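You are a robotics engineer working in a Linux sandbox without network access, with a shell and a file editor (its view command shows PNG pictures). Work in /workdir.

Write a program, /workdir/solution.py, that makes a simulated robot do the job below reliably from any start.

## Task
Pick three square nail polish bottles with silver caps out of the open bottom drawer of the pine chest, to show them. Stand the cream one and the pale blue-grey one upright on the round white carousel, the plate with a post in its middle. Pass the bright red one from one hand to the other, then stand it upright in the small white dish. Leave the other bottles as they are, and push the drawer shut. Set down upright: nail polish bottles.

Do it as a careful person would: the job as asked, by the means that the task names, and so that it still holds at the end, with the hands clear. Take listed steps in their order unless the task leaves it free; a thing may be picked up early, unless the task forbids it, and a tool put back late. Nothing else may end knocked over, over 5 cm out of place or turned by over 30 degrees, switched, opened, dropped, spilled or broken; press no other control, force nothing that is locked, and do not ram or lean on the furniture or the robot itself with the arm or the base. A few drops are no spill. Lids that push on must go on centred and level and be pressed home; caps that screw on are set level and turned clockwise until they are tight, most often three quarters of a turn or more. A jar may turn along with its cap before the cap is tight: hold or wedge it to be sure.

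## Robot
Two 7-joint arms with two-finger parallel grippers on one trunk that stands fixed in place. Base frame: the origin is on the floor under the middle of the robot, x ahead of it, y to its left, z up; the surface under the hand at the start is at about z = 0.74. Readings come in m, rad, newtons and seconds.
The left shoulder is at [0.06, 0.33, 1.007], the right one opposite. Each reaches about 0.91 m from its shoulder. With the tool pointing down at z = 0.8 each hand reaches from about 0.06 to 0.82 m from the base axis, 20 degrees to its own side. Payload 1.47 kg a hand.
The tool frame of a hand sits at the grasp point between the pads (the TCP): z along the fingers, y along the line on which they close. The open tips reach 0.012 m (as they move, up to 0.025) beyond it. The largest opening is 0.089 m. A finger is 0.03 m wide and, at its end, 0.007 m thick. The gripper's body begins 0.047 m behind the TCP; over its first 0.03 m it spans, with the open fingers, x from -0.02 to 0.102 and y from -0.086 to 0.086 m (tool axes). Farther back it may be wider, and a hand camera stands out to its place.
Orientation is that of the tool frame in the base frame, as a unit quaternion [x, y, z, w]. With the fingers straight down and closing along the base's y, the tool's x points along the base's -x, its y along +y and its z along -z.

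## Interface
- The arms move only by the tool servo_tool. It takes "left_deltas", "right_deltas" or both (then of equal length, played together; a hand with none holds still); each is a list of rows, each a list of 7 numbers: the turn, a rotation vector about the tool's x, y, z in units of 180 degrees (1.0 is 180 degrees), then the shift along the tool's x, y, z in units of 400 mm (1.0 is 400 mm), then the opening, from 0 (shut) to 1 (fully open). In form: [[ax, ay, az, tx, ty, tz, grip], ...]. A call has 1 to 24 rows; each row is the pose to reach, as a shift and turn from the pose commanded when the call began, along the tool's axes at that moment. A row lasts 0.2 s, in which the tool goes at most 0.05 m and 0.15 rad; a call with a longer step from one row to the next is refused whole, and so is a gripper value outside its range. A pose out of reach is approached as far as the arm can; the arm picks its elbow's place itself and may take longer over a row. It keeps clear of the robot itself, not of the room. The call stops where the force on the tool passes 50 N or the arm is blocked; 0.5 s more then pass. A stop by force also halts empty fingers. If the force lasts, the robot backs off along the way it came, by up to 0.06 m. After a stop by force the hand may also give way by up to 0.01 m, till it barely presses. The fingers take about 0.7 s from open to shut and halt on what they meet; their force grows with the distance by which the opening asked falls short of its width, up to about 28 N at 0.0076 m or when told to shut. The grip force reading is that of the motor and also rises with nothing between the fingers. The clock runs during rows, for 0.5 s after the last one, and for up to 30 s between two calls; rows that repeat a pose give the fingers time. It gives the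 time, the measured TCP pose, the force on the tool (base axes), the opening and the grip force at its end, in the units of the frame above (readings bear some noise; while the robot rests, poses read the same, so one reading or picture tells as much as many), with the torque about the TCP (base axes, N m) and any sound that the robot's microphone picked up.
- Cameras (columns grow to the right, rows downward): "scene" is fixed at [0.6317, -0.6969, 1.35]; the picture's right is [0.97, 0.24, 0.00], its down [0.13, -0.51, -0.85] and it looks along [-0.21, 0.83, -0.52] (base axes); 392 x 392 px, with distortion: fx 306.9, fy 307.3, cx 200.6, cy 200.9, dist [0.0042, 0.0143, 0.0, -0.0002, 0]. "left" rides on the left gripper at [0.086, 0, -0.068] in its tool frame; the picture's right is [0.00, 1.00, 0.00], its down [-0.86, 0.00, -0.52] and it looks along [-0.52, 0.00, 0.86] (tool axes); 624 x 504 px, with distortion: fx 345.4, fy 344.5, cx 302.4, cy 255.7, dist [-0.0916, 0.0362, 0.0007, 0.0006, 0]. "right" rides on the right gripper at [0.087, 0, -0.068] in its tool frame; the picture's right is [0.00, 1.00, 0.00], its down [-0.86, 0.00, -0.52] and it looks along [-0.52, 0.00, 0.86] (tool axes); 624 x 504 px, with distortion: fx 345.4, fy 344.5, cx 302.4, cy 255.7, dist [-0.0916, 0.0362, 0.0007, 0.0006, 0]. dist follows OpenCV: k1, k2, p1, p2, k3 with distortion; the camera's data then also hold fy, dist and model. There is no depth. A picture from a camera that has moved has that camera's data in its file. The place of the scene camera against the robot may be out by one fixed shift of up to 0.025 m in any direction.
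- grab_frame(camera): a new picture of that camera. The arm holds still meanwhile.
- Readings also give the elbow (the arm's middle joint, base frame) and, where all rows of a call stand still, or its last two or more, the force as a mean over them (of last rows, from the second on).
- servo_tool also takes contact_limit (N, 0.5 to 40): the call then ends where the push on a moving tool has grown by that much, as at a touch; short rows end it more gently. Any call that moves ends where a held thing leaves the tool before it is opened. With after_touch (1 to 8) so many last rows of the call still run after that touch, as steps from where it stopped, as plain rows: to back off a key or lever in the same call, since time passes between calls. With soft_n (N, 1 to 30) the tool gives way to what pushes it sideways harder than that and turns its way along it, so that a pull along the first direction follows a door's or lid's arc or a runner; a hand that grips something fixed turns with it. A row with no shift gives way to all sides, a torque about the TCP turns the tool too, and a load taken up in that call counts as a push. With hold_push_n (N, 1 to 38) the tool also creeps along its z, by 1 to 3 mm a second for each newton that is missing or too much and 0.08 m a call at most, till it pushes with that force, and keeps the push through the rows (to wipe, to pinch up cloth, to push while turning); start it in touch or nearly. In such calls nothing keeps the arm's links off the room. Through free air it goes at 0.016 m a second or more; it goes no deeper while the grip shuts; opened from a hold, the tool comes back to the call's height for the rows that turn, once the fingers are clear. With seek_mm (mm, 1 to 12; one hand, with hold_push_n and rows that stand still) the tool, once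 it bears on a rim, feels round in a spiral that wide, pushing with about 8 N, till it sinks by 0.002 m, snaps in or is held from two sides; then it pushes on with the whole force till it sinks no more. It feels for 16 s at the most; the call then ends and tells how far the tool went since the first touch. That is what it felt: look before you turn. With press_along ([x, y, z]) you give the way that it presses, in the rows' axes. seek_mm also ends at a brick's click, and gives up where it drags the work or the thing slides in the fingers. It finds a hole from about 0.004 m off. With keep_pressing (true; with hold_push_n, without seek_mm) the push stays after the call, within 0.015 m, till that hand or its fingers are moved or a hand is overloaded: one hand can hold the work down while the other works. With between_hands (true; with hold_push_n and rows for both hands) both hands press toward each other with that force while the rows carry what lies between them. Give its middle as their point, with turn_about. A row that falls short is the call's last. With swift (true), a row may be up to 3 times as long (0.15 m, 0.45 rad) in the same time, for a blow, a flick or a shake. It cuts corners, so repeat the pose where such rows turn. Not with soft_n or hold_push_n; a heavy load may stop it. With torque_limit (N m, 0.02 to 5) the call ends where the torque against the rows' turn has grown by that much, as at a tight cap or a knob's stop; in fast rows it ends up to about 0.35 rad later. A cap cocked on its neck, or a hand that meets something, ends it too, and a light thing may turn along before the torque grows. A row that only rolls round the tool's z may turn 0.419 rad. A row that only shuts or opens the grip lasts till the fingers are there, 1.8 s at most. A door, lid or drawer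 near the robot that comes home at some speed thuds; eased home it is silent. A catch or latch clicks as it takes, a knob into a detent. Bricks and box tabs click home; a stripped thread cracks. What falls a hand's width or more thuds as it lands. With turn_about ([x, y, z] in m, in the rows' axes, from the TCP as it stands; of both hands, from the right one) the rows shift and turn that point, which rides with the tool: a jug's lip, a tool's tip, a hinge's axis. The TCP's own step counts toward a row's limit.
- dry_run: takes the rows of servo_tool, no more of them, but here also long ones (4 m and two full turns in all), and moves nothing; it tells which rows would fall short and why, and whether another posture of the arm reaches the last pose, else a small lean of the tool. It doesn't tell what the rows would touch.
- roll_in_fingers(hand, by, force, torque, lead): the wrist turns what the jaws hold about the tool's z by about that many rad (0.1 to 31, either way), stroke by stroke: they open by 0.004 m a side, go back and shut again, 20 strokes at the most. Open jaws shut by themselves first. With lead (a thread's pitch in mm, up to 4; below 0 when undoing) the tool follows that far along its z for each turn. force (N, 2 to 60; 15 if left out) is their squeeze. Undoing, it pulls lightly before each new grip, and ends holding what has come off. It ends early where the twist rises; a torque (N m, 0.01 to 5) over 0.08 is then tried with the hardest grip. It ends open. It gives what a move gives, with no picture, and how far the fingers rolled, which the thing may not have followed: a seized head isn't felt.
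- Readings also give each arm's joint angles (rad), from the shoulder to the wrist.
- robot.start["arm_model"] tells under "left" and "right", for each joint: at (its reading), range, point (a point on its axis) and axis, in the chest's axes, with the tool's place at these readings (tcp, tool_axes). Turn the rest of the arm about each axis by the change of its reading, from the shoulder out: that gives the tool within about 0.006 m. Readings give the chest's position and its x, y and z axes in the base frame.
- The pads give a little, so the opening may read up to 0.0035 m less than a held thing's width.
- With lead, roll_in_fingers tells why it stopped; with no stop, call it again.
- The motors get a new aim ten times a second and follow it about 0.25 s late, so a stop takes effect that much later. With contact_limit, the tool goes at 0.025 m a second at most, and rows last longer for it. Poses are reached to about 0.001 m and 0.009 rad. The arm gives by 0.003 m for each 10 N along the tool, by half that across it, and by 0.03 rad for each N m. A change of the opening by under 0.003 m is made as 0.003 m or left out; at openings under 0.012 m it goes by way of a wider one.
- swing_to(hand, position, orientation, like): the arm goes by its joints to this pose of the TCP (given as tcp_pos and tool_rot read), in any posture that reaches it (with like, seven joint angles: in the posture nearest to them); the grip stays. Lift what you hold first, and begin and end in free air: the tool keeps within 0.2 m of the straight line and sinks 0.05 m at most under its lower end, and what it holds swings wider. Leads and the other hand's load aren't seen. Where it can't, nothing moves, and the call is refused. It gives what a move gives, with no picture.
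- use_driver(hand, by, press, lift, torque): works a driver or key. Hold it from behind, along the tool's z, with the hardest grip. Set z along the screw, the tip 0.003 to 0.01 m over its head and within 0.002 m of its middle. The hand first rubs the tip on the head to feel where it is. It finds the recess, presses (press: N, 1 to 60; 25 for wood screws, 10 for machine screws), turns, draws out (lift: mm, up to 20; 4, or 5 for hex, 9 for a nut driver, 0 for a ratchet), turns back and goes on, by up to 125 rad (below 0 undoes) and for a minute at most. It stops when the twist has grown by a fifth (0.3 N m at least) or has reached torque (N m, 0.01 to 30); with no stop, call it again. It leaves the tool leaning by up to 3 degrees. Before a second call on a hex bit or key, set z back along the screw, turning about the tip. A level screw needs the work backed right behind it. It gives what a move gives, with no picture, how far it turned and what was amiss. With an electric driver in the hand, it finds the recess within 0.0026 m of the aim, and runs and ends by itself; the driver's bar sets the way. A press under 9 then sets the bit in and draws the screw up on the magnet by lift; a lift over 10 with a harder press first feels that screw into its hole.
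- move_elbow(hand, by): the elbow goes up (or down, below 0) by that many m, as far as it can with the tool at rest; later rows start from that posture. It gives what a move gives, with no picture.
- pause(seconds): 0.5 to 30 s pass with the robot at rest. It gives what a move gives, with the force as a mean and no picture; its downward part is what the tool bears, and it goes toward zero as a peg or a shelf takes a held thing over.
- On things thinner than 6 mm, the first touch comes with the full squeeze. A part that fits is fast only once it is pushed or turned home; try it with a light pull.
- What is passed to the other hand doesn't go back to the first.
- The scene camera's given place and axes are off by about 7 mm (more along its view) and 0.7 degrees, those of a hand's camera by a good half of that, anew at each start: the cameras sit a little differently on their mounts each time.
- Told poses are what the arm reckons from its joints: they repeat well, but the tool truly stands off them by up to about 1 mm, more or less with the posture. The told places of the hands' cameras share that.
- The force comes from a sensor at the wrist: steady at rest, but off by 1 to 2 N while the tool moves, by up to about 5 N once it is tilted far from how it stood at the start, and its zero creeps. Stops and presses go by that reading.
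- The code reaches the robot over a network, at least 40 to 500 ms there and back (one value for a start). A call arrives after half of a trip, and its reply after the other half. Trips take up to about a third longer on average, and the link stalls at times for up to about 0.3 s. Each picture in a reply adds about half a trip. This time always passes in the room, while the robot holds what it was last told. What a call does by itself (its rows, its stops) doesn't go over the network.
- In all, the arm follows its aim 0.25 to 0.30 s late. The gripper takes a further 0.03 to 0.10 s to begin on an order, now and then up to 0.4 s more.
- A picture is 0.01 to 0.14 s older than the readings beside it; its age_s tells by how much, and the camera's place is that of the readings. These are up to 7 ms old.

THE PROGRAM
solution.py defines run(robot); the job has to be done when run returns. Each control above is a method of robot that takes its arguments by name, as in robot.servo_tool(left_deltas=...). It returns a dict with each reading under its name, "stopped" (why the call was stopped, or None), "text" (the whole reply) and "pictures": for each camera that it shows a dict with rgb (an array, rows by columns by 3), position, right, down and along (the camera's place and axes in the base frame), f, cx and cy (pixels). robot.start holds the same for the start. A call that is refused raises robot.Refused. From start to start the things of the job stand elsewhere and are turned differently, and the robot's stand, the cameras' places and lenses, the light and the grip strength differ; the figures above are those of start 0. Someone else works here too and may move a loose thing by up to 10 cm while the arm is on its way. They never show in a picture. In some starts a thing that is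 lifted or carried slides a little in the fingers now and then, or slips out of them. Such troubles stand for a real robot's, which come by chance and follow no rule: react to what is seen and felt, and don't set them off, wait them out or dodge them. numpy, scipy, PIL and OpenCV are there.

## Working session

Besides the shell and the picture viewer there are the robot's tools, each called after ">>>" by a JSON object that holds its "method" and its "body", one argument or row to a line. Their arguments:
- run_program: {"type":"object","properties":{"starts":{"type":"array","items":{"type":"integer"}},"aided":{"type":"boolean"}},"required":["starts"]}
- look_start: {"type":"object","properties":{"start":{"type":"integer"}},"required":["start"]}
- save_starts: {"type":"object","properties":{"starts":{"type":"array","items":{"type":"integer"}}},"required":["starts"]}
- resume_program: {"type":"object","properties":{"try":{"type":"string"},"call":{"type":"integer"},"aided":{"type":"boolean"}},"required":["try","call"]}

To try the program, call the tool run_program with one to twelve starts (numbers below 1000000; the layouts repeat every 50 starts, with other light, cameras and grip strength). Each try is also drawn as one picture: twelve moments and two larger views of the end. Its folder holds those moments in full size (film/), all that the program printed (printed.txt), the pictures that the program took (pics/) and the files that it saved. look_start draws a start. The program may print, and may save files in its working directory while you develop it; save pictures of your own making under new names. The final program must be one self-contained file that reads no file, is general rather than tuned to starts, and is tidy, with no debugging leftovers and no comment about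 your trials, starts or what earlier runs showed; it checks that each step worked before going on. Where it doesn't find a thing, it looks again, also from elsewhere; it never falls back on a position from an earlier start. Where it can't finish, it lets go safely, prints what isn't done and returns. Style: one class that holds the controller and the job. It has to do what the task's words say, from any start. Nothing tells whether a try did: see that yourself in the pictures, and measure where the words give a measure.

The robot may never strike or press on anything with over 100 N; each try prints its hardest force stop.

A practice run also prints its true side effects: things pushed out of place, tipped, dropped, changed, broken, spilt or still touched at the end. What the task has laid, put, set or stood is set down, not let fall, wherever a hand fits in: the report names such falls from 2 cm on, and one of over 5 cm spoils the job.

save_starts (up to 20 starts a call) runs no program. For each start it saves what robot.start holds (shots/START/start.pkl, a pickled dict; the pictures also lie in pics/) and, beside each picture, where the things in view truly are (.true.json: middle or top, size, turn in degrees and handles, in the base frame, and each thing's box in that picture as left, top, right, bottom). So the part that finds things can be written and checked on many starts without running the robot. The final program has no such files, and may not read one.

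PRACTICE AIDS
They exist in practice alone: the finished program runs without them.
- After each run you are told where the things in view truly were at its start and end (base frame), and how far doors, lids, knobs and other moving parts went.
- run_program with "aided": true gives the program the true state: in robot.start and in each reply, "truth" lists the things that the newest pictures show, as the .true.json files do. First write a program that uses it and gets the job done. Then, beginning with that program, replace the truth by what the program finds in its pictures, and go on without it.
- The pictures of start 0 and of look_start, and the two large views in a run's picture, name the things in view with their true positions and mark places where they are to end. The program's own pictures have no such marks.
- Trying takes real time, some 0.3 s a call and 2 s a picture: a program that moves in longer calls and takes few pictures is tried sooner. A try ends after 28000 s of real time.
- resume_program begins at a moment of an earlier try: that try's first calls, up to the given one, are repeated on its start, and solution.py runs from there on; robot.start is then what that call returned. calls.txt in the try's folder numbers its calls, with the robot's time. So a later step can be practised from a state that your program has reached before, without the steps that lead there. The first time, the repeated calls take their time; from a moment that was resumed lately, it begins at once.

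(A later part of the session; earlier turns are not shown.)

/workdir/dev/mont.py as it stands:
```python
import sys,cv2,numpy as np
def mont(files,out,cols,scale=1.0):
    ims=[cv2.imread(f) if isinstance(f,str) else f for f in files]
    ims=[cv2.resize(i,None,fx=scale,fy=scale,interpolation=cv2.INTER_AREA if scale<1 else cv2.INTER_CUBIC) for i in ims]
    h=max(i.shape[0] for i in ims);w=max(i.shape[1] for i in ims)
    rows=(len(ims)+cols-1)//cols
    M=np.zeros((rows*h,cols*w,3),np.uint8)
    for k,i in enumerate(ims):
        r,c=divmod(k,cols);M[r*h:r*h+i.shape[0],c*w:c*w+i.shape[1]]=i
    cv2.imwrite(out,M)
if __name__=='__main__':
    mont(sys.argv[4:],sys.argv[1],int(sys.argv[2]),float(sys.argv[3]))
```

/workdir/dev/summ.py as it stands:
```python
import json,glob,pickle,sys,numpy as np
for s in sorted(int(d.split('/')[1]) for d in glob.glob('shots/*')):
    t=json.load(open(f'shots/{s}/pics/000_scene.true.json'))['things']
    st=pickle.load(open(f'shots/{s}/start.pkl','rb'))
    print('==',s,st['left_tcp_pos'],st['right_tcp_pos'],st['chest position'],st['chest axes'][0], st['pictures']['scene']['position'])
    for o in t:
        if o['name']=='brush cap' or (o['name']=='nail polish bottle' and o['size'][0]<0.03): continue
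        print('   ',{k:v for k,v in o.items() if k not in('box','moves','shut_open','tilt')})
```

View /tmp/m1.png

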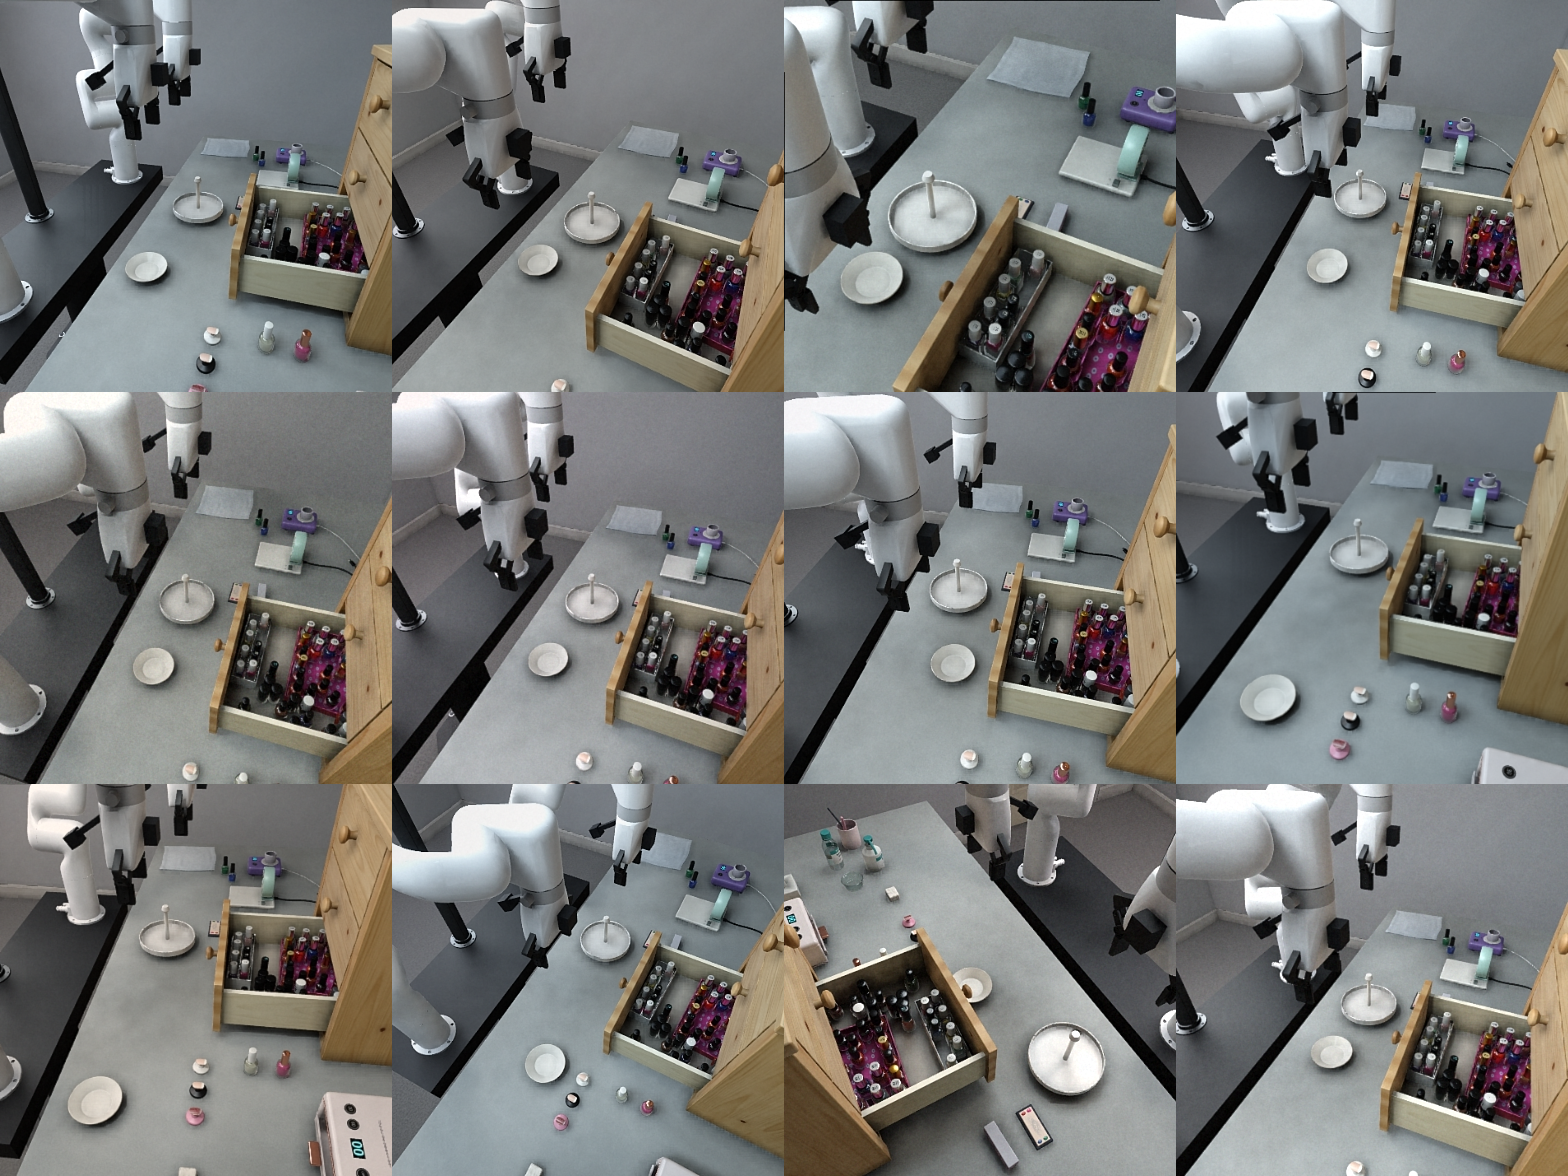

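View /tmp/m2.png

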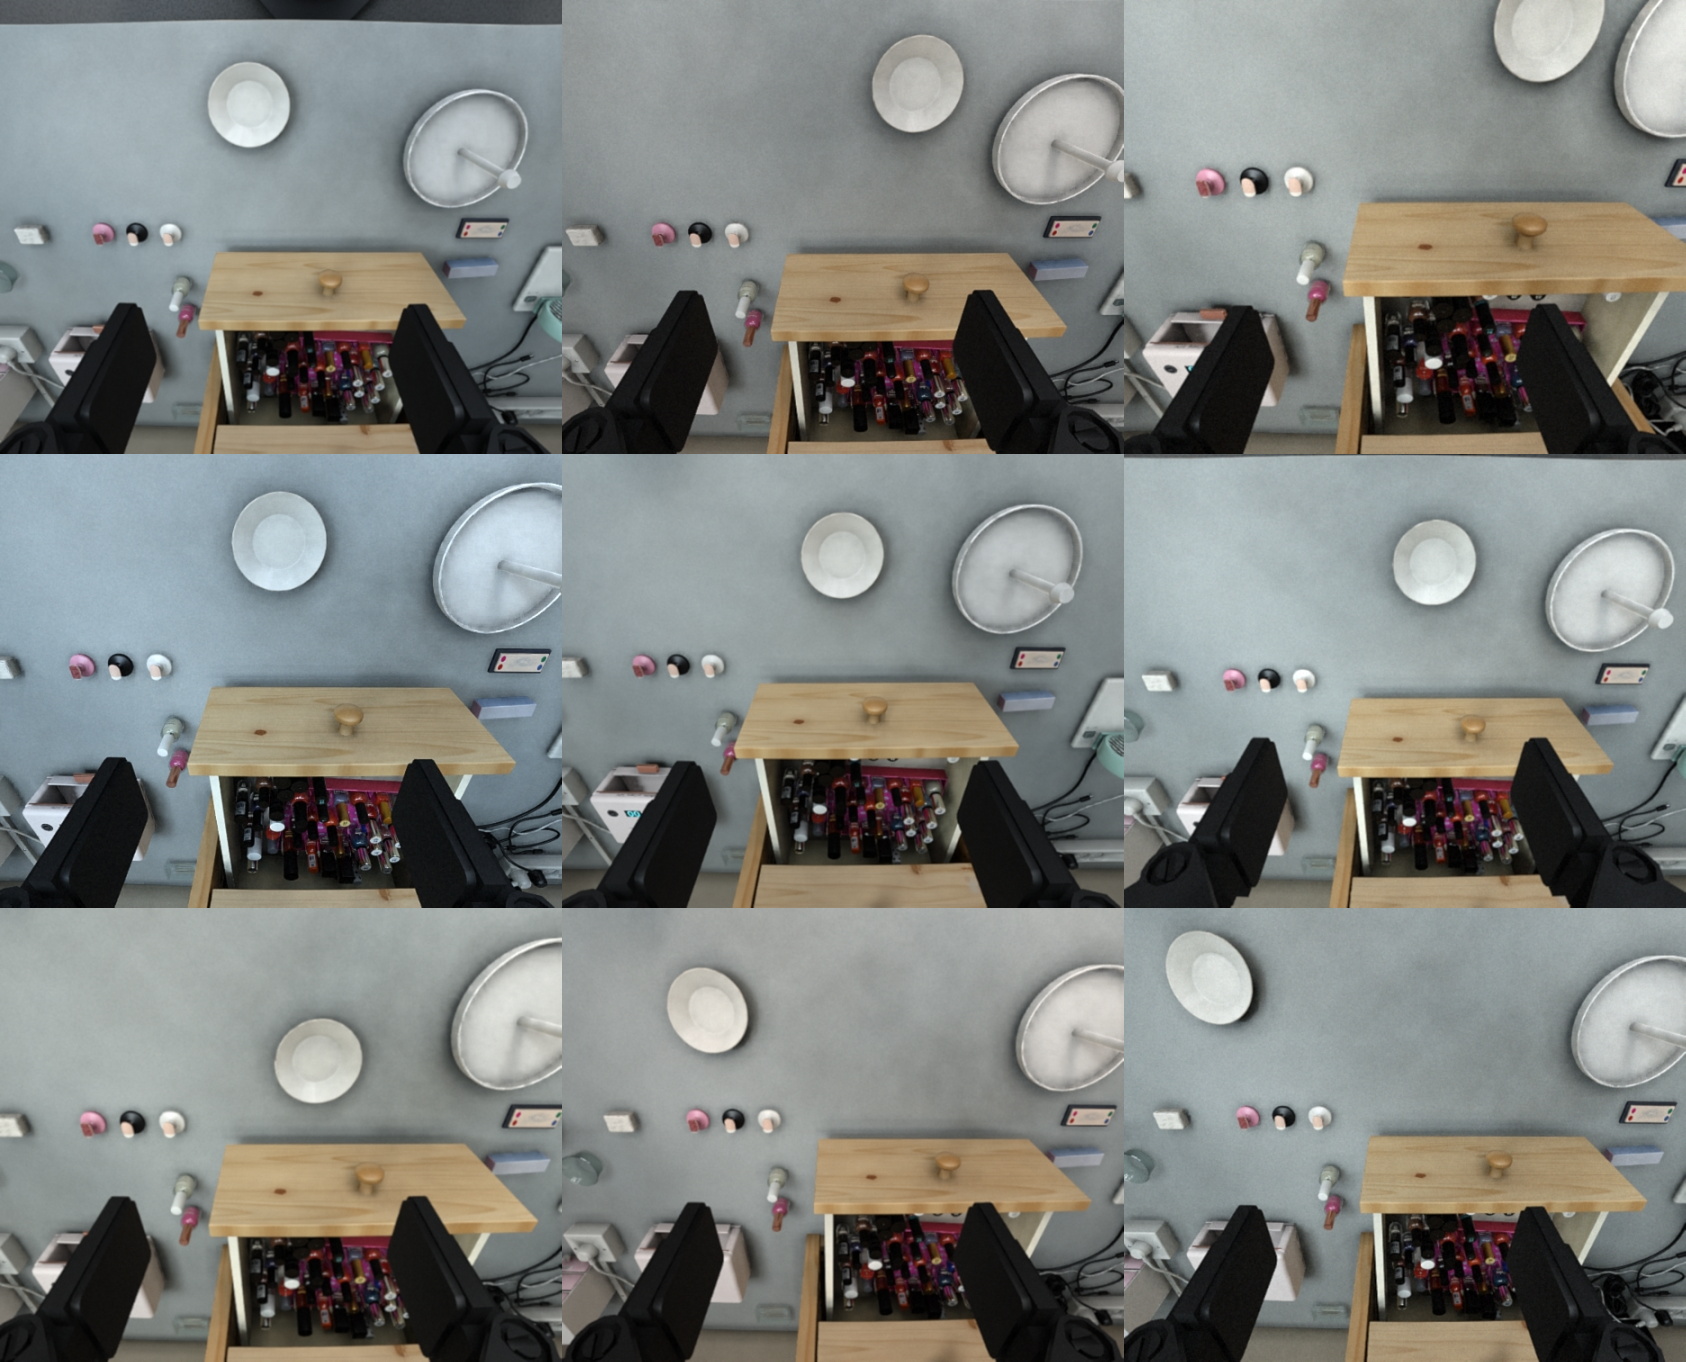

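```bash
cd /workdir; python3 dev/summ.py | grep -E "drawer|dish|polish carousel" | sed -E "s/'name': //; s/'size'.*//; s/'handles'.*'axis'/ax/" | paste - - - | tail -6 | cut -c1-260
cat > dev/base.py <<'E'
import numpy as np, json, pickle, time
from scipy.spatial.transform import Rotation as Rot, Slerp
import cv2

def tool(tilt=0., yaw=0., spin=0.):
    """tool pointing down, leaned forward by tilt (deg), heading yaw, spun about own z"""
    R0 = Rot.from_quat([0, 1, 0, 0])
    return (Rot.from_euler('z', yaw, degrees=True) * Rot.from_euler('y', -tilt, degrees=True) * R0 * Rot.from_euler('z', spin, degrees=True))

class Dev:
    def __init__(s, robot):
        s.r = robot; s.st = dict(robot.start); s.grip = {h: min(1, s.st[h+'_width']/0.089) for h in ('left','right')}; s.truth = {}
        s.n = 0
    def upd(s, rep):
        s.st.update(rep); return rep
    def pose(s, h):
        return np.array(s.st[h+'_tcp_pos']), Rot.from_quat(s.st[h+'_tool_rot'])
    def rows(s, h, p, R, g, step=0.04, astep=0.13):
        p0, R0 = s.pose(h)
        d = R0.inv().apply(np.array(p)-p0); rv = (R0.inv()*R).as_rotvec()
        n = int(max(1, np.ceil(np.linalg.norm(d)/step), np.ceil(np.linalg.norm(rv)/astep)))
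        return [list(rv*k/n/np.pi)+list(d*k/n/0.4)+[g] for k in range(1, n+1)]
    def move(s, h, p, R=None, g=None, step=0.04, **kw):
        if R is None: R = s.pose(h)[1]
        if g is not None: s.grip[h] = g
        while True:
            rows = s.rows(h, p, R, s.grip[h], step)
            rep = s.upd(s.r.servo_tool(**{h+'_deltas': rows[:24]}, **kw))
            if len(rows) <= 24 or rep['stopped']: break
        p1, R1 = s.pose(h)
        print('move', h, np.round(p,3), 'err', np.round((p1-p)*1000,1), round(np.degrees((R1.inv()*R).magnitude()),1), rep['stopped'], 'F', rep.get(h+'_ft_force'), 'w', rep.get(h+'_width'), 'pics', list(rep.get('pictures',{})))
        return rep
    def look(s, cam, name=None):
        rep = s.upd(s.r.grab_frame(camera=cam))
        s.n += 1
        pickle.dump(rep, open(f'{name or "look%02d"%s.n}.pkl','wb'))
        return rep
E
cat > dev/e1.py <<'E'
def run(robot):
    d = Dev(robot)
    print([a for a in dir(robot) if not a.startswith('_')])
    T = robot.start['truth']
    dr = [t for t in T if t['name']=='bottom drawer'][0]
    H = np.array(dr['handles'][0])
    d.move('right', [0.3,-0.35,1.13])
    for i,(dx,dy,z,tilt,spin) in enumerate([(0.0,0.1,1.15,0,0),(0.0,0.1,1.15,30,0),(0.14,0.1,1.05,0,0),(0.16,0.1,0.97,5,0),(0.12,0.0,1.02,0,0),(0.12,0.1,1.02,-20,0),(0.16,0.13,1.0,0,-70)]):
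        d.move('left', [H[0]+dx,H[1]+dy,z], tool(tilt,0,spin))
        rep = d.look('left'); 
        if i==0: print(rep['text'], list(rep))
        d.look('scene')
    d.move('left',[H[0]+0.1,H[1]+0.1,1.05],tool())
E
cat dev/base.py dev/e1.py > solution.py
```

```text
    {'polish carousel', 'top': [0.36, 0.3, 0.758], 	    {'trinket dish', 'centre': [0.249, -0.298, 0.752], 	    {'bottom drawer', 'centre': [0.693, 0.103, 0.831], ax: [-1.0, 0.0, 0.0], 'now': 0.253}
    {'polish carousel', 'top': [0.36, 0.2, 0.758], 	    {'trinket dish', 'centre': [0.4, 0.01, 0.752], 	    {'bottom drawer', 'centre': [0.693, 0.002, 0.831], ax: [-1.0, 0.0, 0.0], 'now': 0.253}
    {'polish carousel', 'top': [0.36, 0.25, 0.758], 	    {'trinket dish', 'centre': [0.354, 0.02, 0.752], 	    {'bottom drawer', 'centre': [0.693, 0.053, 0.831], ax: [-1.0, 0.0, 0.0], 'now': 0.253}
    {'polish carousel', 'top': [0.36, 0.25, 0.758], 	    {'trinket dish', 'centre': [0.413, -0.116, 0.752], 	    {'bottom drawer', 'centre': [0.693, 0.053, 0.831], ax: [-1.0, 0.0, 0.0], 'now': 0.253}
    {'polish carousel', 'top': [0.36, 0.25, 0.758], 	    {'trinket dish', 'centre': [0.338, -0.106, 0.752], 	    {'bottom drawer', 'centre': [0.693, 0.052, 0.831], ax: [-1.0, 0.0, 0.0], 'now': 0.253}
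    {'polish carousel', 'top': [0.41, 0.2, 0.758], 	    {'trinket dish', 'centre': [0.488, -0.086, 0.752], 	    {'bottom drawer', 'centre': [0.743, 0.002, 0.831], ax: [-1.0, 0.0, 0.0], 'now': 0.253}
```

>>> {"method": "run_program", "body": {
  "starts": [2],
  "aided": true
}}

```text
start 2: the program ran to its end; ended at 23 s after 23 calls; force stops 0; side effects: none; picture: runs/003_start2/film.png
truly, at the start (base frame, m): nail polish bottle middle [0.716, 0.124, 0.827], turned -78.0 degrees; polish carousel top [0.36, 0.2, 0.758], turned -90.0 degrees; nail polish bottle middle [0.752, 0.116, 0.828], turned -84.0 degrees; nail polish bottle middle [0.739, 0.075, 0.828], turned -90.0 degrees; trinket dish middle [0.335, 0.029, 0.752], turned 34.0 degrees; bottom drawer middle [0.693, 0.002, 0.831], slid to 0.253 (shut 0.0, open 0.27); brush cap middle [0.567, -0.029, 0.84], turned -94.0 degrees; brush cap middle [0.595, -0.112, 0.836], turned -60.0 degrees; brush cap middle [0.595, -0.021, 0.84], turned -94.0 degrees; brush cap middle [0.57, 0.015, 0.84], turned -94.0 degrees; nail polish bottle middle [0.567, -0.029, 0.826], turned -94.0 degrees; nail polish bottle middle [0.595, -0.112, 0.823], turned -60.0 degrees; brush cap middle [0.596, 0.007, 0.84], turned -94.0 degrees; brush cap middle [0.631, -0.069, 0.833], turned -120.0 degrees; brush cap middle [0.639, -0.044, 0.833], turned -50.0 degrees; nail polish bottle middle [0.595, -0.021, 0.826], turned -94.0 degrees
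truly, at the end (base frame, m): nail polish bottle middle [0.716, 0.124, 0.827], turned -78.0 degrees; polish carousel top [0.36, 0.2, 0.758], turned -90.0 degrees; nail polish bottle middle [0.752, 0.116, 0.828], turned -84.0 degrees; nail polish bottle middle [0.739, 0.075, 0.828], turned -90.0 degrees; trinket dish middle [0.335, 0.029, 0.752], turned 34.0 degrees; bottom drawer middle [0.693, 0.002, 0.831], slid to 0.253 (shut 0.0, open 0.27); brush cap middle [0.602, 0.125, 0.84], turned -94.0 degrees; brush cap middle [0.575, 0.094, 0.84], turned -94.0 degrees; brush cap middle [0.573, 0.061, 0.84], turned -94.0 degrees; brush cap middle [0.598, 0.035, 0.84], turned -94.0 degrees; brush cap middle [0.57, 0.015, 0.84], turned -94.0 degrees; brush cap middle [0.596, 0.007, 0.84], turned -94.0 degrees; brush cap middle [0.716, 0.124, 0.843], turned -78.0 degrees; brush cap middle [0.708, 0.092, 0.839], turned -96.0 degrees; brush cap middle [0.708, 0.055, 0.838], turned 60.0 degrees; brush cap middle [0.642, -0.016, 0.843], turned -98.0 degrees
truly, parts that move: bottom drawer slides from 0 (shut) to 270 (open) mm: 253 at the start, 253 to 253 on the way, 253 at the end; carousel plate turns from 0 (shut) to 360 (open) degrees: -0 at the start, -0 to -0 on the way, -0 at the end
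['Refused', 'start']
move right [ 0.3  -0.35  1.13] err [ 0.   0.2 -0.5] 0.0 None F [0.0, 0.0, 0.3] w 0.0887 pics []
move left [0.505 0.102 1.15 ] err [ 1.   0.1 -0.3] 0.2 None F [0.2, 0.2, -0.8] w 0.0887 pics []
taken ['stopped', 'text', 'taken', 'truth', 'pictures']
move left [0.505 0.102 1.15 ] err [-1.8 -0.7  0.9] 0.5 None F [1.3, -1.7, -1.5] w 0.0887 pics []
move left [0.645 0.102 1.05 ] err [0.5 1.2 0.8] 0.4 None F [0.4, 0.1, -0.5] w 0.0887 pics []
move left [0.665 0.102 0.97 ] err [-0.2 -0.1 -1.4] 0.2 None F [0.7, 0.0, -0.5] w 0.0887 pics []
move left [0.625 0.002 1.02 ] err [ 0.6 -0.3  0.8] 0.3 None F [0.1, 0.0, -0.2] w 0.0887 pics []
move left [0.625 0.102 1.02 ] err [ -0.5 -51.7  -0.3] 10.5 None F [-0.2, 1.1, -0.5] w 0.0887 pics []
move left [0.665 0.132 1.   ] err [-0.4 -0.2 -0.2] 0.3 None F [0.2, 0.1, -0.4] w 0.0887 pics []
move left [0.605 0.102 1.05 ] err [-0.3  0.5 -0.6] 0.4 None F [0.2, 0.2, -0.4] w 0.0887 pics []
```

```bash
cd /workdir/runs/003_start2; ls . pics film; cat calls.txt | cut -c1-200 | head -30; python3 ../../dev/mont.py /tmp/m1.png 3 1 pics/*_left.png
```

```text
.:
calls.txt
film
film.png
look01.pkl
look02.pkl
look03.pkl
look04.pkl
look05.pkl
look06.pkl
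look07.pkl
look08.pkl
look09.pkl
look10.pkl
look11.pkl
look12.pkl
look13.pkl
look14.pkl
pics
printed.txt
solution.py

film:
00_0s.png
01_5s.png
02_5s.png
03_7s.png
04_10s.png
05_12s.png
06_12s.png
07_15s.png
08_17s.png
09_20s.png
10_20s.png
11_23s.png

pics:
000_left.json
000_left.png
000_right.json
000_right.png
000_scene.json
000_scene.png
003_left.json
003_left.png
004_scene.json
004_scene.png
006_left.json
006_left.png
007_scene.json
007_scene.png
009_left.json
009_left.png
010_scene.json
010_scene.png
012_left.json
012_left.png
013_scene.json
013_scene.png
015_left.json
015_left.png
016_scene.json
016_scene.png
018_left.json
018_left.png
019_scene.json
019_scene.png
021_left.json
021_left.png
022_scene.json
022_scene.png
1 2.8 s servo_tool
2 4.7 s servo_tool
3 4.8 s grab_frame
4 5.1 s grab_frame
5 6.8 s servo_tool
6 7.0 s grab_frame
7 7.2 s grab_frame
8 9.8 s servo_tool
9 10.0 s grab_frame
10 10.2 s grab_frame
11 11.7 s servo_tool
12 11.9 s grab_frame
13 12.1 s grab_frame
14 14.5 s servo_tool
15 14.7 s grab_frame
16 14.9 s grab_frame
17 16.4 s servo_tool
18 16.6 s grab_frame
19 16.8 s grab_frame
20 19.6 s servo_tool
21 19.8 s grab_frame
22 20.0 s grab_frame
23 22.8 s servo_tool
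```

View /tmp/m1.png

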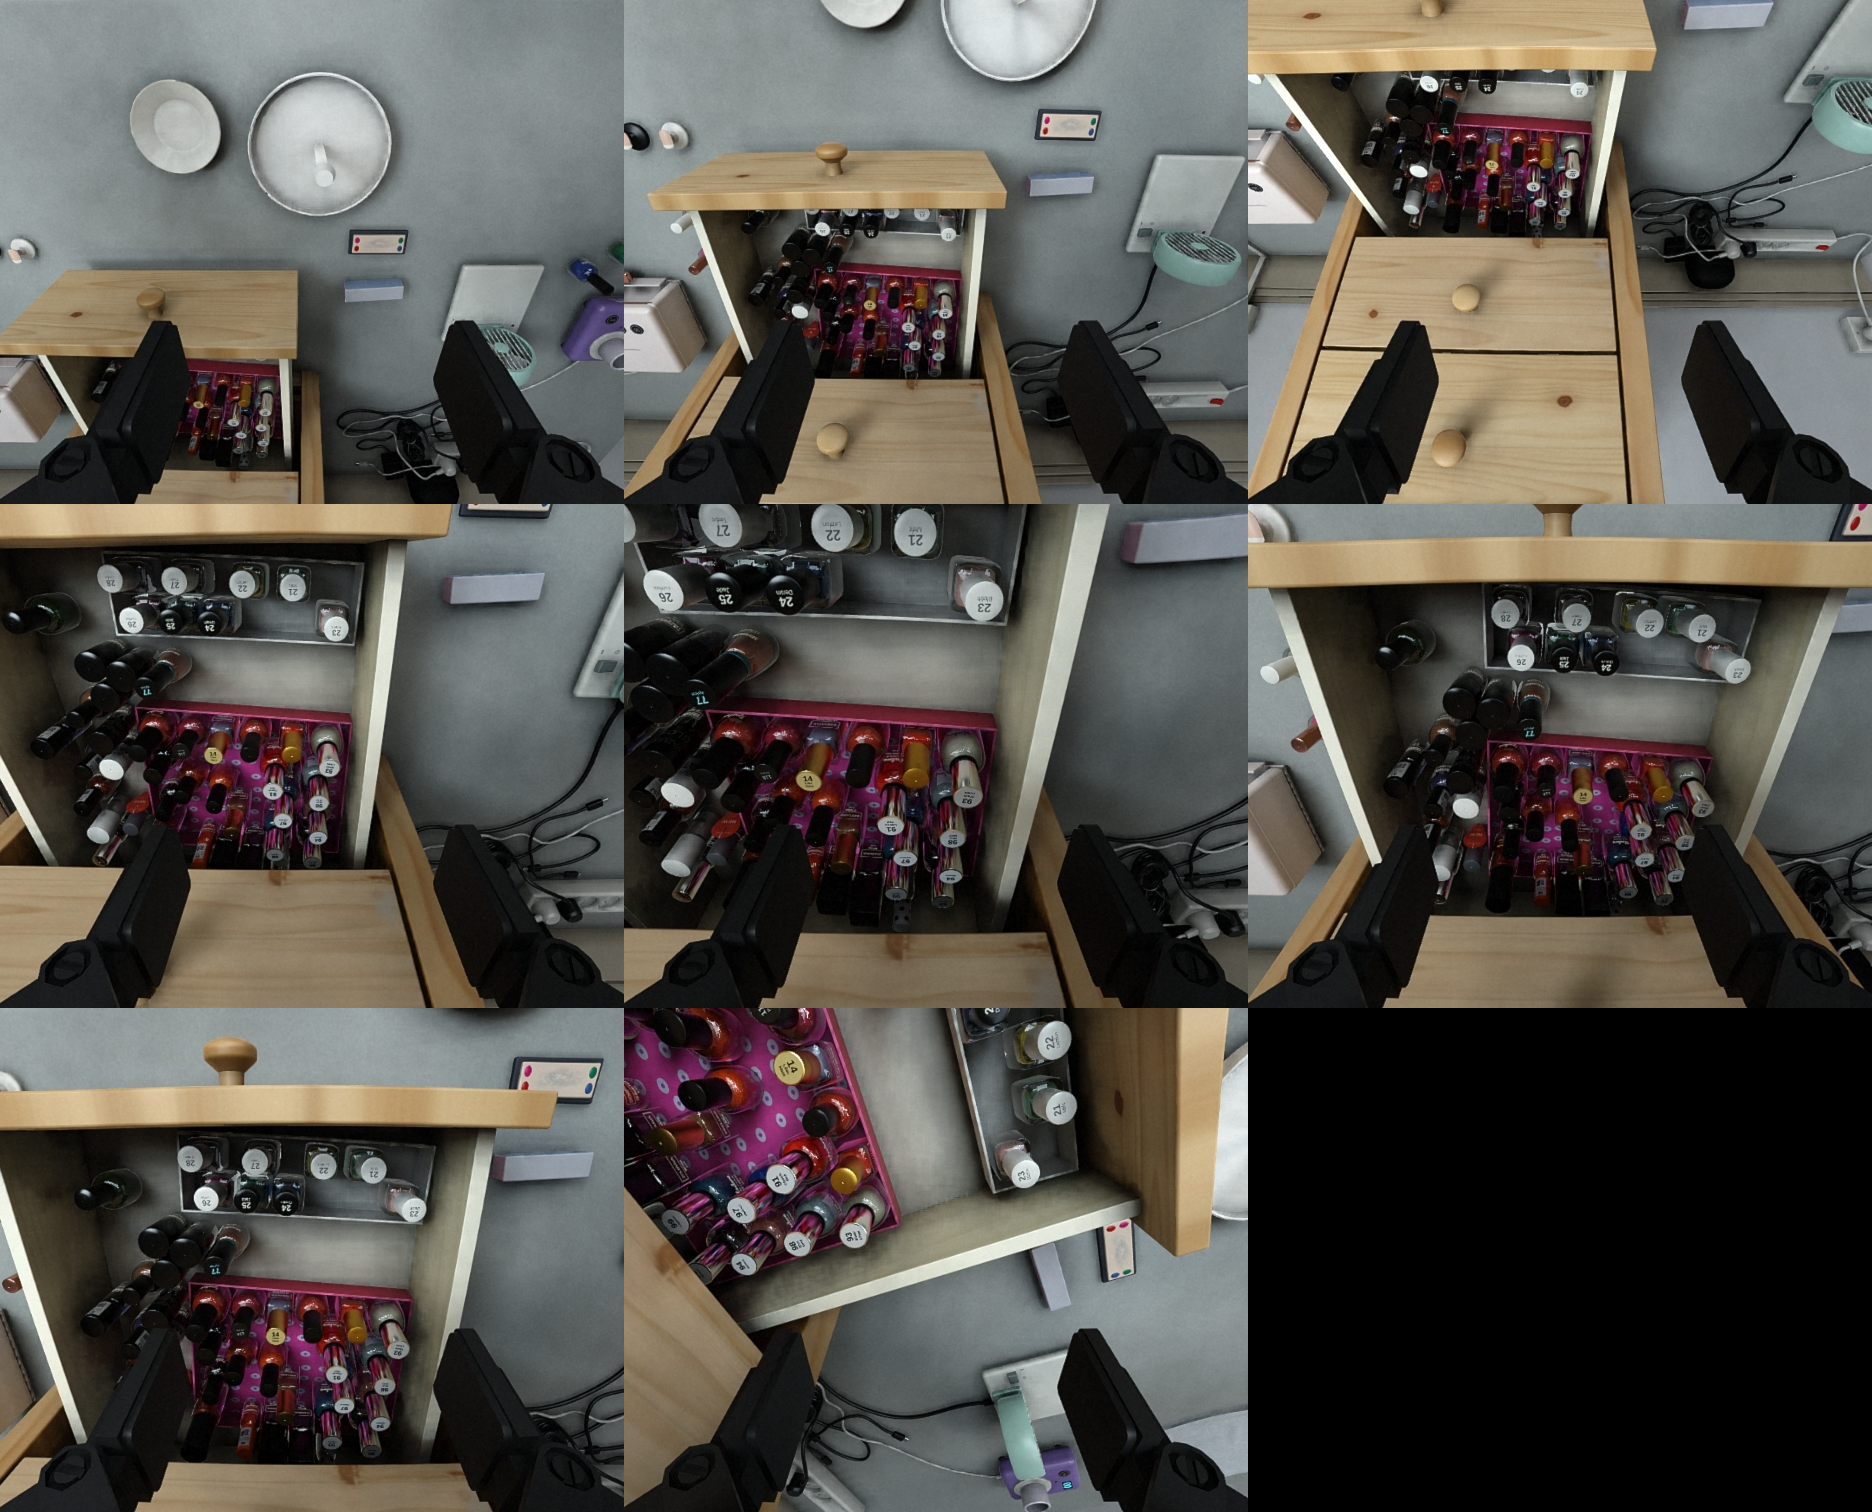

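View /workdir/runs/003_start2/film.png

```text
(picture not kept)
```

```bash
cd /workdir/runs/003_start2; python3 - <<'E'
import pickle,glob,cv2,numpy as np
S={}
for f in sorted(glob.glob('look*.pkl')):
    r=pickle.load(open(f,'rb'))
    for t in r['truth']:
        if 'centre' in t and 'size' in t: S[(t['name'],tuple(t['centre']))]=t
for k,t in sorted(S.items(),key=lambda kv:(kv[0][0],kv[0][1])): print(t['name'],t['centre'],t['size'],t['yaw'],t['foot_top_z'])
a=cv2.imread('pics/012_left.png')[180:450,200:420]; b=cv2.imread('pics/021_left.png')[60:330,20:290]
a=cv2.resize(a,None,fx=3.5,fy=3.5,interpolation=cv2.INTER_CUBIC);b=cv2.resize(b,None,fx=3.5,fy=3.5,interpolation=cv2.INTER_CUBIC)
cv2.imwrite('/tmp/m1.png',np.hstack([a,b]))
r=pickle.load(open('look01.pkl','rb')); print(r['taken'], r['text'])
E
```

```text
brush cap [0.567, -0.029, 0.84] [0.018, 0.018, 0.058] -94.0 [0.81, 0.869]
brush cap [0.57, 0.015, 0.84] [0.018, 0.018, 0.058] -94.0 [0.811, 0.869]
brush cap [0.573, 0.061, 0.84] [0.018, 0.018, 0.058] -94.0 [0.811, 0.869]
brush cap [0.575, 0.094, 0.84] [0.018, 0.018, 0.058] -94.0 [0.811, 0.869]
brush cap [0.595, -0.021, 0.84] [0.018, 0.018, 0.058] -94.0 [0.81, 0.869]
brush cap [0.596, 0.007, 0.84] [0.018, 0.018, 0.058] -94.0 [0.811, 0.869]
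brush cap [0.598, 0.035, 0.84] [0.018, 0.018, 0.058] -94.0 [0.811, 0.869]
brush cap [0.602, 0.125, 0.84] [0.018, 0.018, 0.058] -94.0 [0.811, 0.869]
brush cap [0.639, -0.044, 0.833] [0.025, 0.026, 0.053] -50.0 [0.807, 0.86]
brush cap [0.642, -0.016, 0.843] [0.018, 0.018, 0.072] -98.0 [0.807, 0.879]
brush cap [0.702, -0.039, 0.841] [0.021, 0.022, 0.066] -90.0 [0.808, 0.874]
brush cap [0.707, 0.025, 0.84] [0.018, 0.018, 0.059] -94.0 [0.81, 0.87]
brush cap [0.708, 0.055, 0.838] [0.017, 0.017, 0.059] 60.0 [0.808, 0.867]
brush cap [0.708, 0.092, 0.839] [0.018, 0.018, 0.056] -96.0 [0.81, 0.867]
brush cap [0.716, 0.124, 0.843] [0.02, 0.02, 0.064] -78.0 [0.811, 0.875]
brush cap [0.739, 0.075, 0.844] [0.02, 0.02, 0.066] -90.0 [0.811, 0.877]
brush cap [0.752, 0.116, 0.844] [0.02, 0.02, 0.066] -84.0 [0.811, 0.877]
brush cap [0.773, 0.083, 0.844] [0.02, 0.02, 0.066] -90.0 [0.811, 0.877]
nail polish bottle [0.573, 0.061, 0.827] [0.026, 0.026, 0.05] -94.0 [0.802, 0.851]
nail polish bottle [0.575, 0.094, 0.827] [0.026, 0.026, 0.05] -94.0 [0.802, 0.851]
nail polish bottle [0.716, 0.124, 0.827] [0.033, 0.031, 0.051] -78.0 [0.801, 0.853]
nail polish bottle [0.739, 0.075, 0.828] [0.033, 0.031, 0.053] -90.0 [0.801, 0.854]
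nail polish bottle [0.752, 0.116, 0.828] [0.033, 0.031, 0.053] -84.0 [0.801, 0.854]
trinket dish [0.335, 0.029, 0.752] [0.11, 0.11, 0.024] 34.0 [0.74, 0.764]
 taken
```

View /tmp/m1.png

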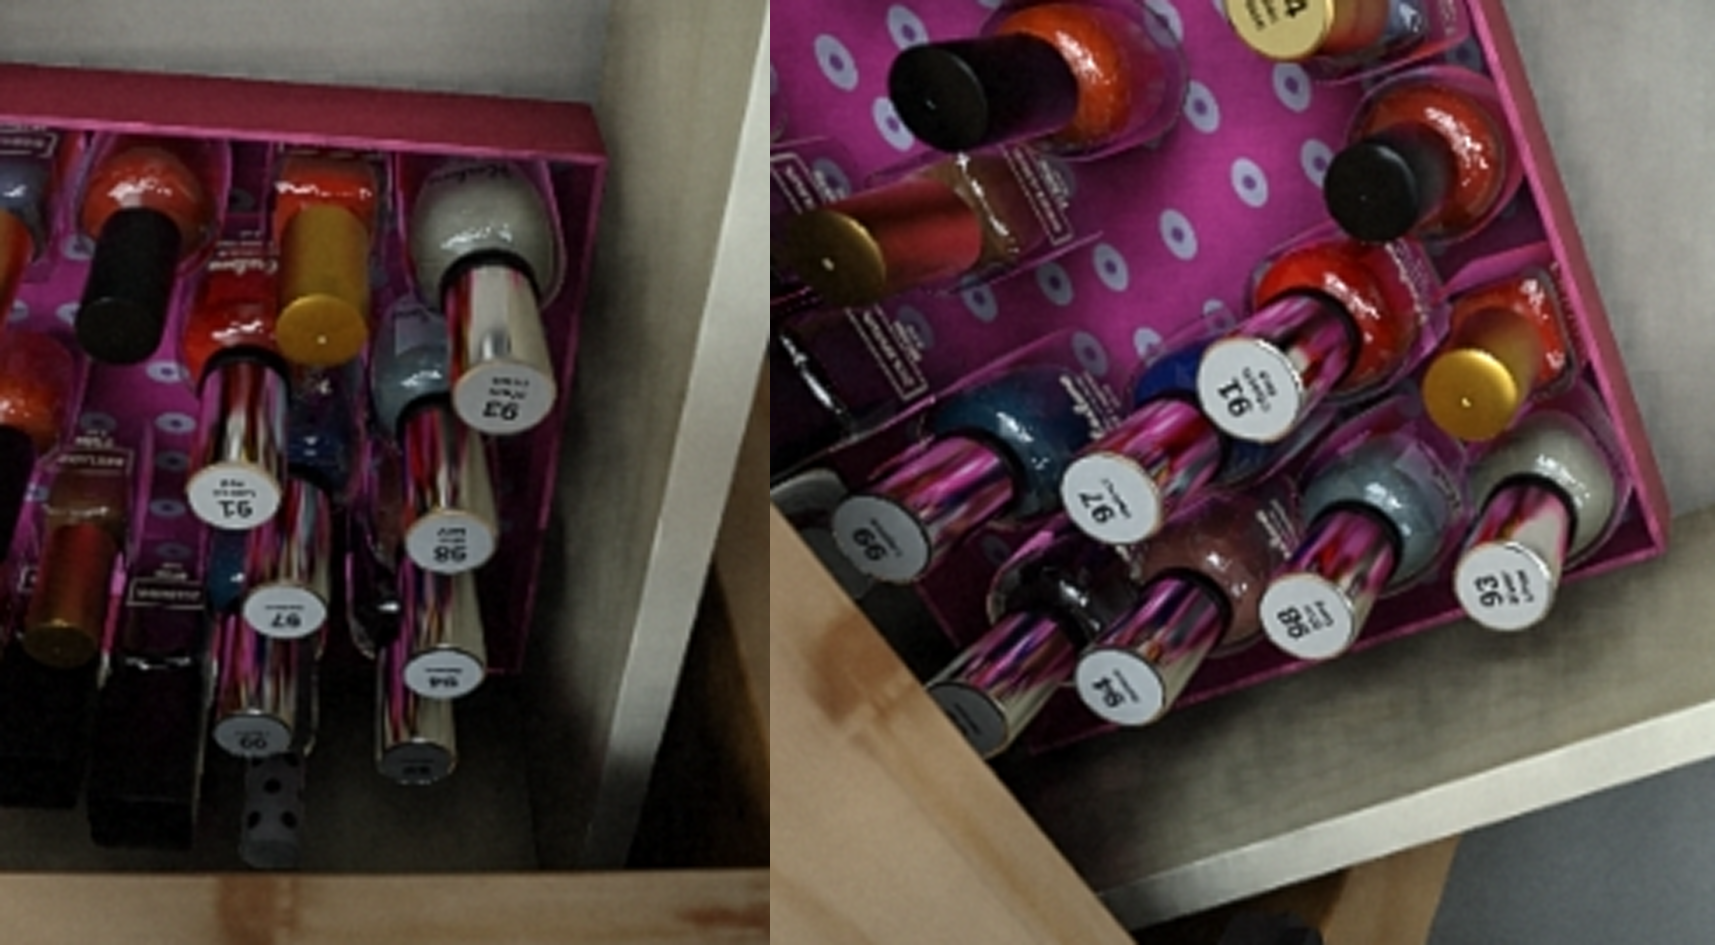

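```bash
cd /workdir; cat > dev/geo.py <<'E'
import numpy as np, cv2, json, pickle
from scipy.spatial.transform import Rotation as Rot
from scipy.optimize import least_squares
def load(path):
    c=json.load(open(path+'.json')); c={k:(np.array(v) if isinstance(v,list) else v) for k,v in c.items()}
    c['rgb']=cv2.imread(path+'.png')[:,:,::-1].copy(); return c
def KR(c,corr=None):
    K=np.array([[c['f'],0,c['cx']],[0,c['fy'],c['cy']],[0,0,1]]); R=np.array([c['right'],c['down'],c['along']]).T; p=np.array(c['position'])
    if corr is not None:
        p=p+R@corr[:3]; R=R@Rot.from_rotvec(corr[3:6]).as_matrix()
    return K,R,p
def proj(c,P,corr=None):
    K,R,p=KR(c,corr); Q=(np.atleast_2d(P)-p)@R
    return cv2.projectPoints(Q.astype(float),np.zeros(3),np.zeros(3),K,np.array(c['dist'],float))[0][:,0]
def ray(c,uv,corr=None):
    K,R,p=KR(c,corr); n=cv2.undistortPoints(np.atleast_2d(uv).astype(float)[:,None],K,np.array(c['dist'],float))[:,0]
    return p,np.c_[n,np.ones(len(n))]@R.T
def onplane(c,uv,ax,val,corr=None):
    p,d=ray(c,uv,corr); return p+d*((val-p[ax])/d[:,ax])[:,None]
def tri(obs,corr=None):
    A=np.zeros((3,3));b=np.zeros(3)
    for c,uv in obs:
        p,d=ray(c,uv,corr); d=d[0]/np.linalg.norm(d[0]); M=np.eye(3)-np.outer(d,d);A+=M;b+=M@p
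    X=np.linalg.solve(A,b); return X,[np.round(proj(c,X,corr)[0]-uv,1) for c,uv in obs]
def rectify(c,origin,ex,ey,W,H,res,corr=None):
    u,v=np.meshgrid(np.arange(W),np.arange(H)); P=np.array(origin)+u.reshape(-1,1)*res*np.array(ex)+v.reshape(-1,1)*res*np.array(ey)
    uv=proj(c,P,corr).reshape(H,W,2).astype(np.float32)
    return cv2.remap(c['rgb'],uv[...,0],uv[...,1],cv2.INTER_CUBIC)
E
cat > /tmp/a.py <<'E'
import sys; sys.path.insert(0,'/workdir/dev')
from geo import *
C={n:load(f'/workdir/runs/003_start2/pics/{n:03d}_left') for n in (3,6,9,12,15,18,21)}
obs={12:[(200+504/3.5,180+398/3.5),(200+450/3.5,180+542/3.5),(200+233/3.5,180+495/3.5),(200+285/3.5,180+611/3.5)],
     21:[(20+(1502-770)/3.5,60+586/3.5),(20+(1307-770)/3.5,60+614/3.5),(20+(1247-770)/3.5,60+391/3.5),(20+(1112-770)/3.5,60+497/3.5)]}
T=np.array([[0.716,0.124,0.875],[0.752,0.116,0.877],[0.739,0.075,0.877],[0.773,0.083,0.877]])
def f(x): return np.r_[np.concatenate([(proj(C[n],T,x)-(np.array(o)-0.36)).ravel() for n,o in obs.items()]),x[:3]/0.004*0.5,x[3:]/0.007*0.5]
r=least_squares(f,np.zeros(6)); print(np.round(r.x,4),np.round(r.fun,1), np.round(f(np.zeros(6)),1))
np.save('/tmp/corr2.npy',r.x)
for n,o in {'94':[(445,672),(1120,686)],'99':[(252,733),(882,540)],'blk':[(414,762),(962,720)],'gold':[(322,328),(1469,394)],'blackcap':[(118,325),(1370,190)],'gold2':[(58,640),(835,258)]}.items():
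    print(n,tri([(C[12],(200+o[0][0]/3.5-.36,180+o[0][1]/3.5-.36)),(C[21],(20+(o[1][0]-770)/3.5-.36,60+o[1][1]/3.5-.36))],r.x))
import mont
ims=[]
for n in (6,9,15,21):
    im=C[n]['rgb'][:,:,::-1].copy(); im=cv2.resize(im,None,fx=1.5,fy=1.5,interpolation=cv2.INTER_CUBIC)
    ims.append(im)
mont.mont(ims,'/tmp/m1.png',2)
E
python3 /tmp/a.py
```

```text
[-0.0034  0.0023 -0.0085  0.0028 -0.0003 -0.0029] [-0.6  0.6 -0.1  0.   1.3  0.5  0.5 -0.4 -1.2 -0.4 -0.4 -0.2  0.4 -0.2
  0.1  0.  -0.4  0.3 -1.1  0.2 -0.  -0.2] [ -4.6   4.8  -4.1   5.2  -5.1   5.6  -4.8   5.2  -9.8   1.3 -10.9   2.
 -12.   -0.3 -13.    1.3   0.    0.    0.    0.    0.    0. ]
94 (array([0.79582699, 0.1170419 , 0.87646178]), [array([0.2, 0.2]), array([ 0. , -0.3])])
99 (array([0.81900856, 0.07362231, 0.87723356]), [array([0.7, 0.6]), array([ 0. , -1.1])])
blk (array([0.83056433, 0.11143976, 0.8776648 ]), [array([0.7, 0.6]), array([ 0., -1.])])
gold (array([0.70812813, 0.09163635, 0.86407053]), [array([0.3, 0.2]), array([ 0. , -0.4])])
blackcap (array([0.7081114 , 0.05397804, 0.86326359]), [array([0.5, 0.3]), array([ 0.1, -0.6])])
gold2 (array([0.80145902, 0.02867762, 0.86448177]), [array([0.8, 0.5]), array([ 0. , -1.3])])
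```

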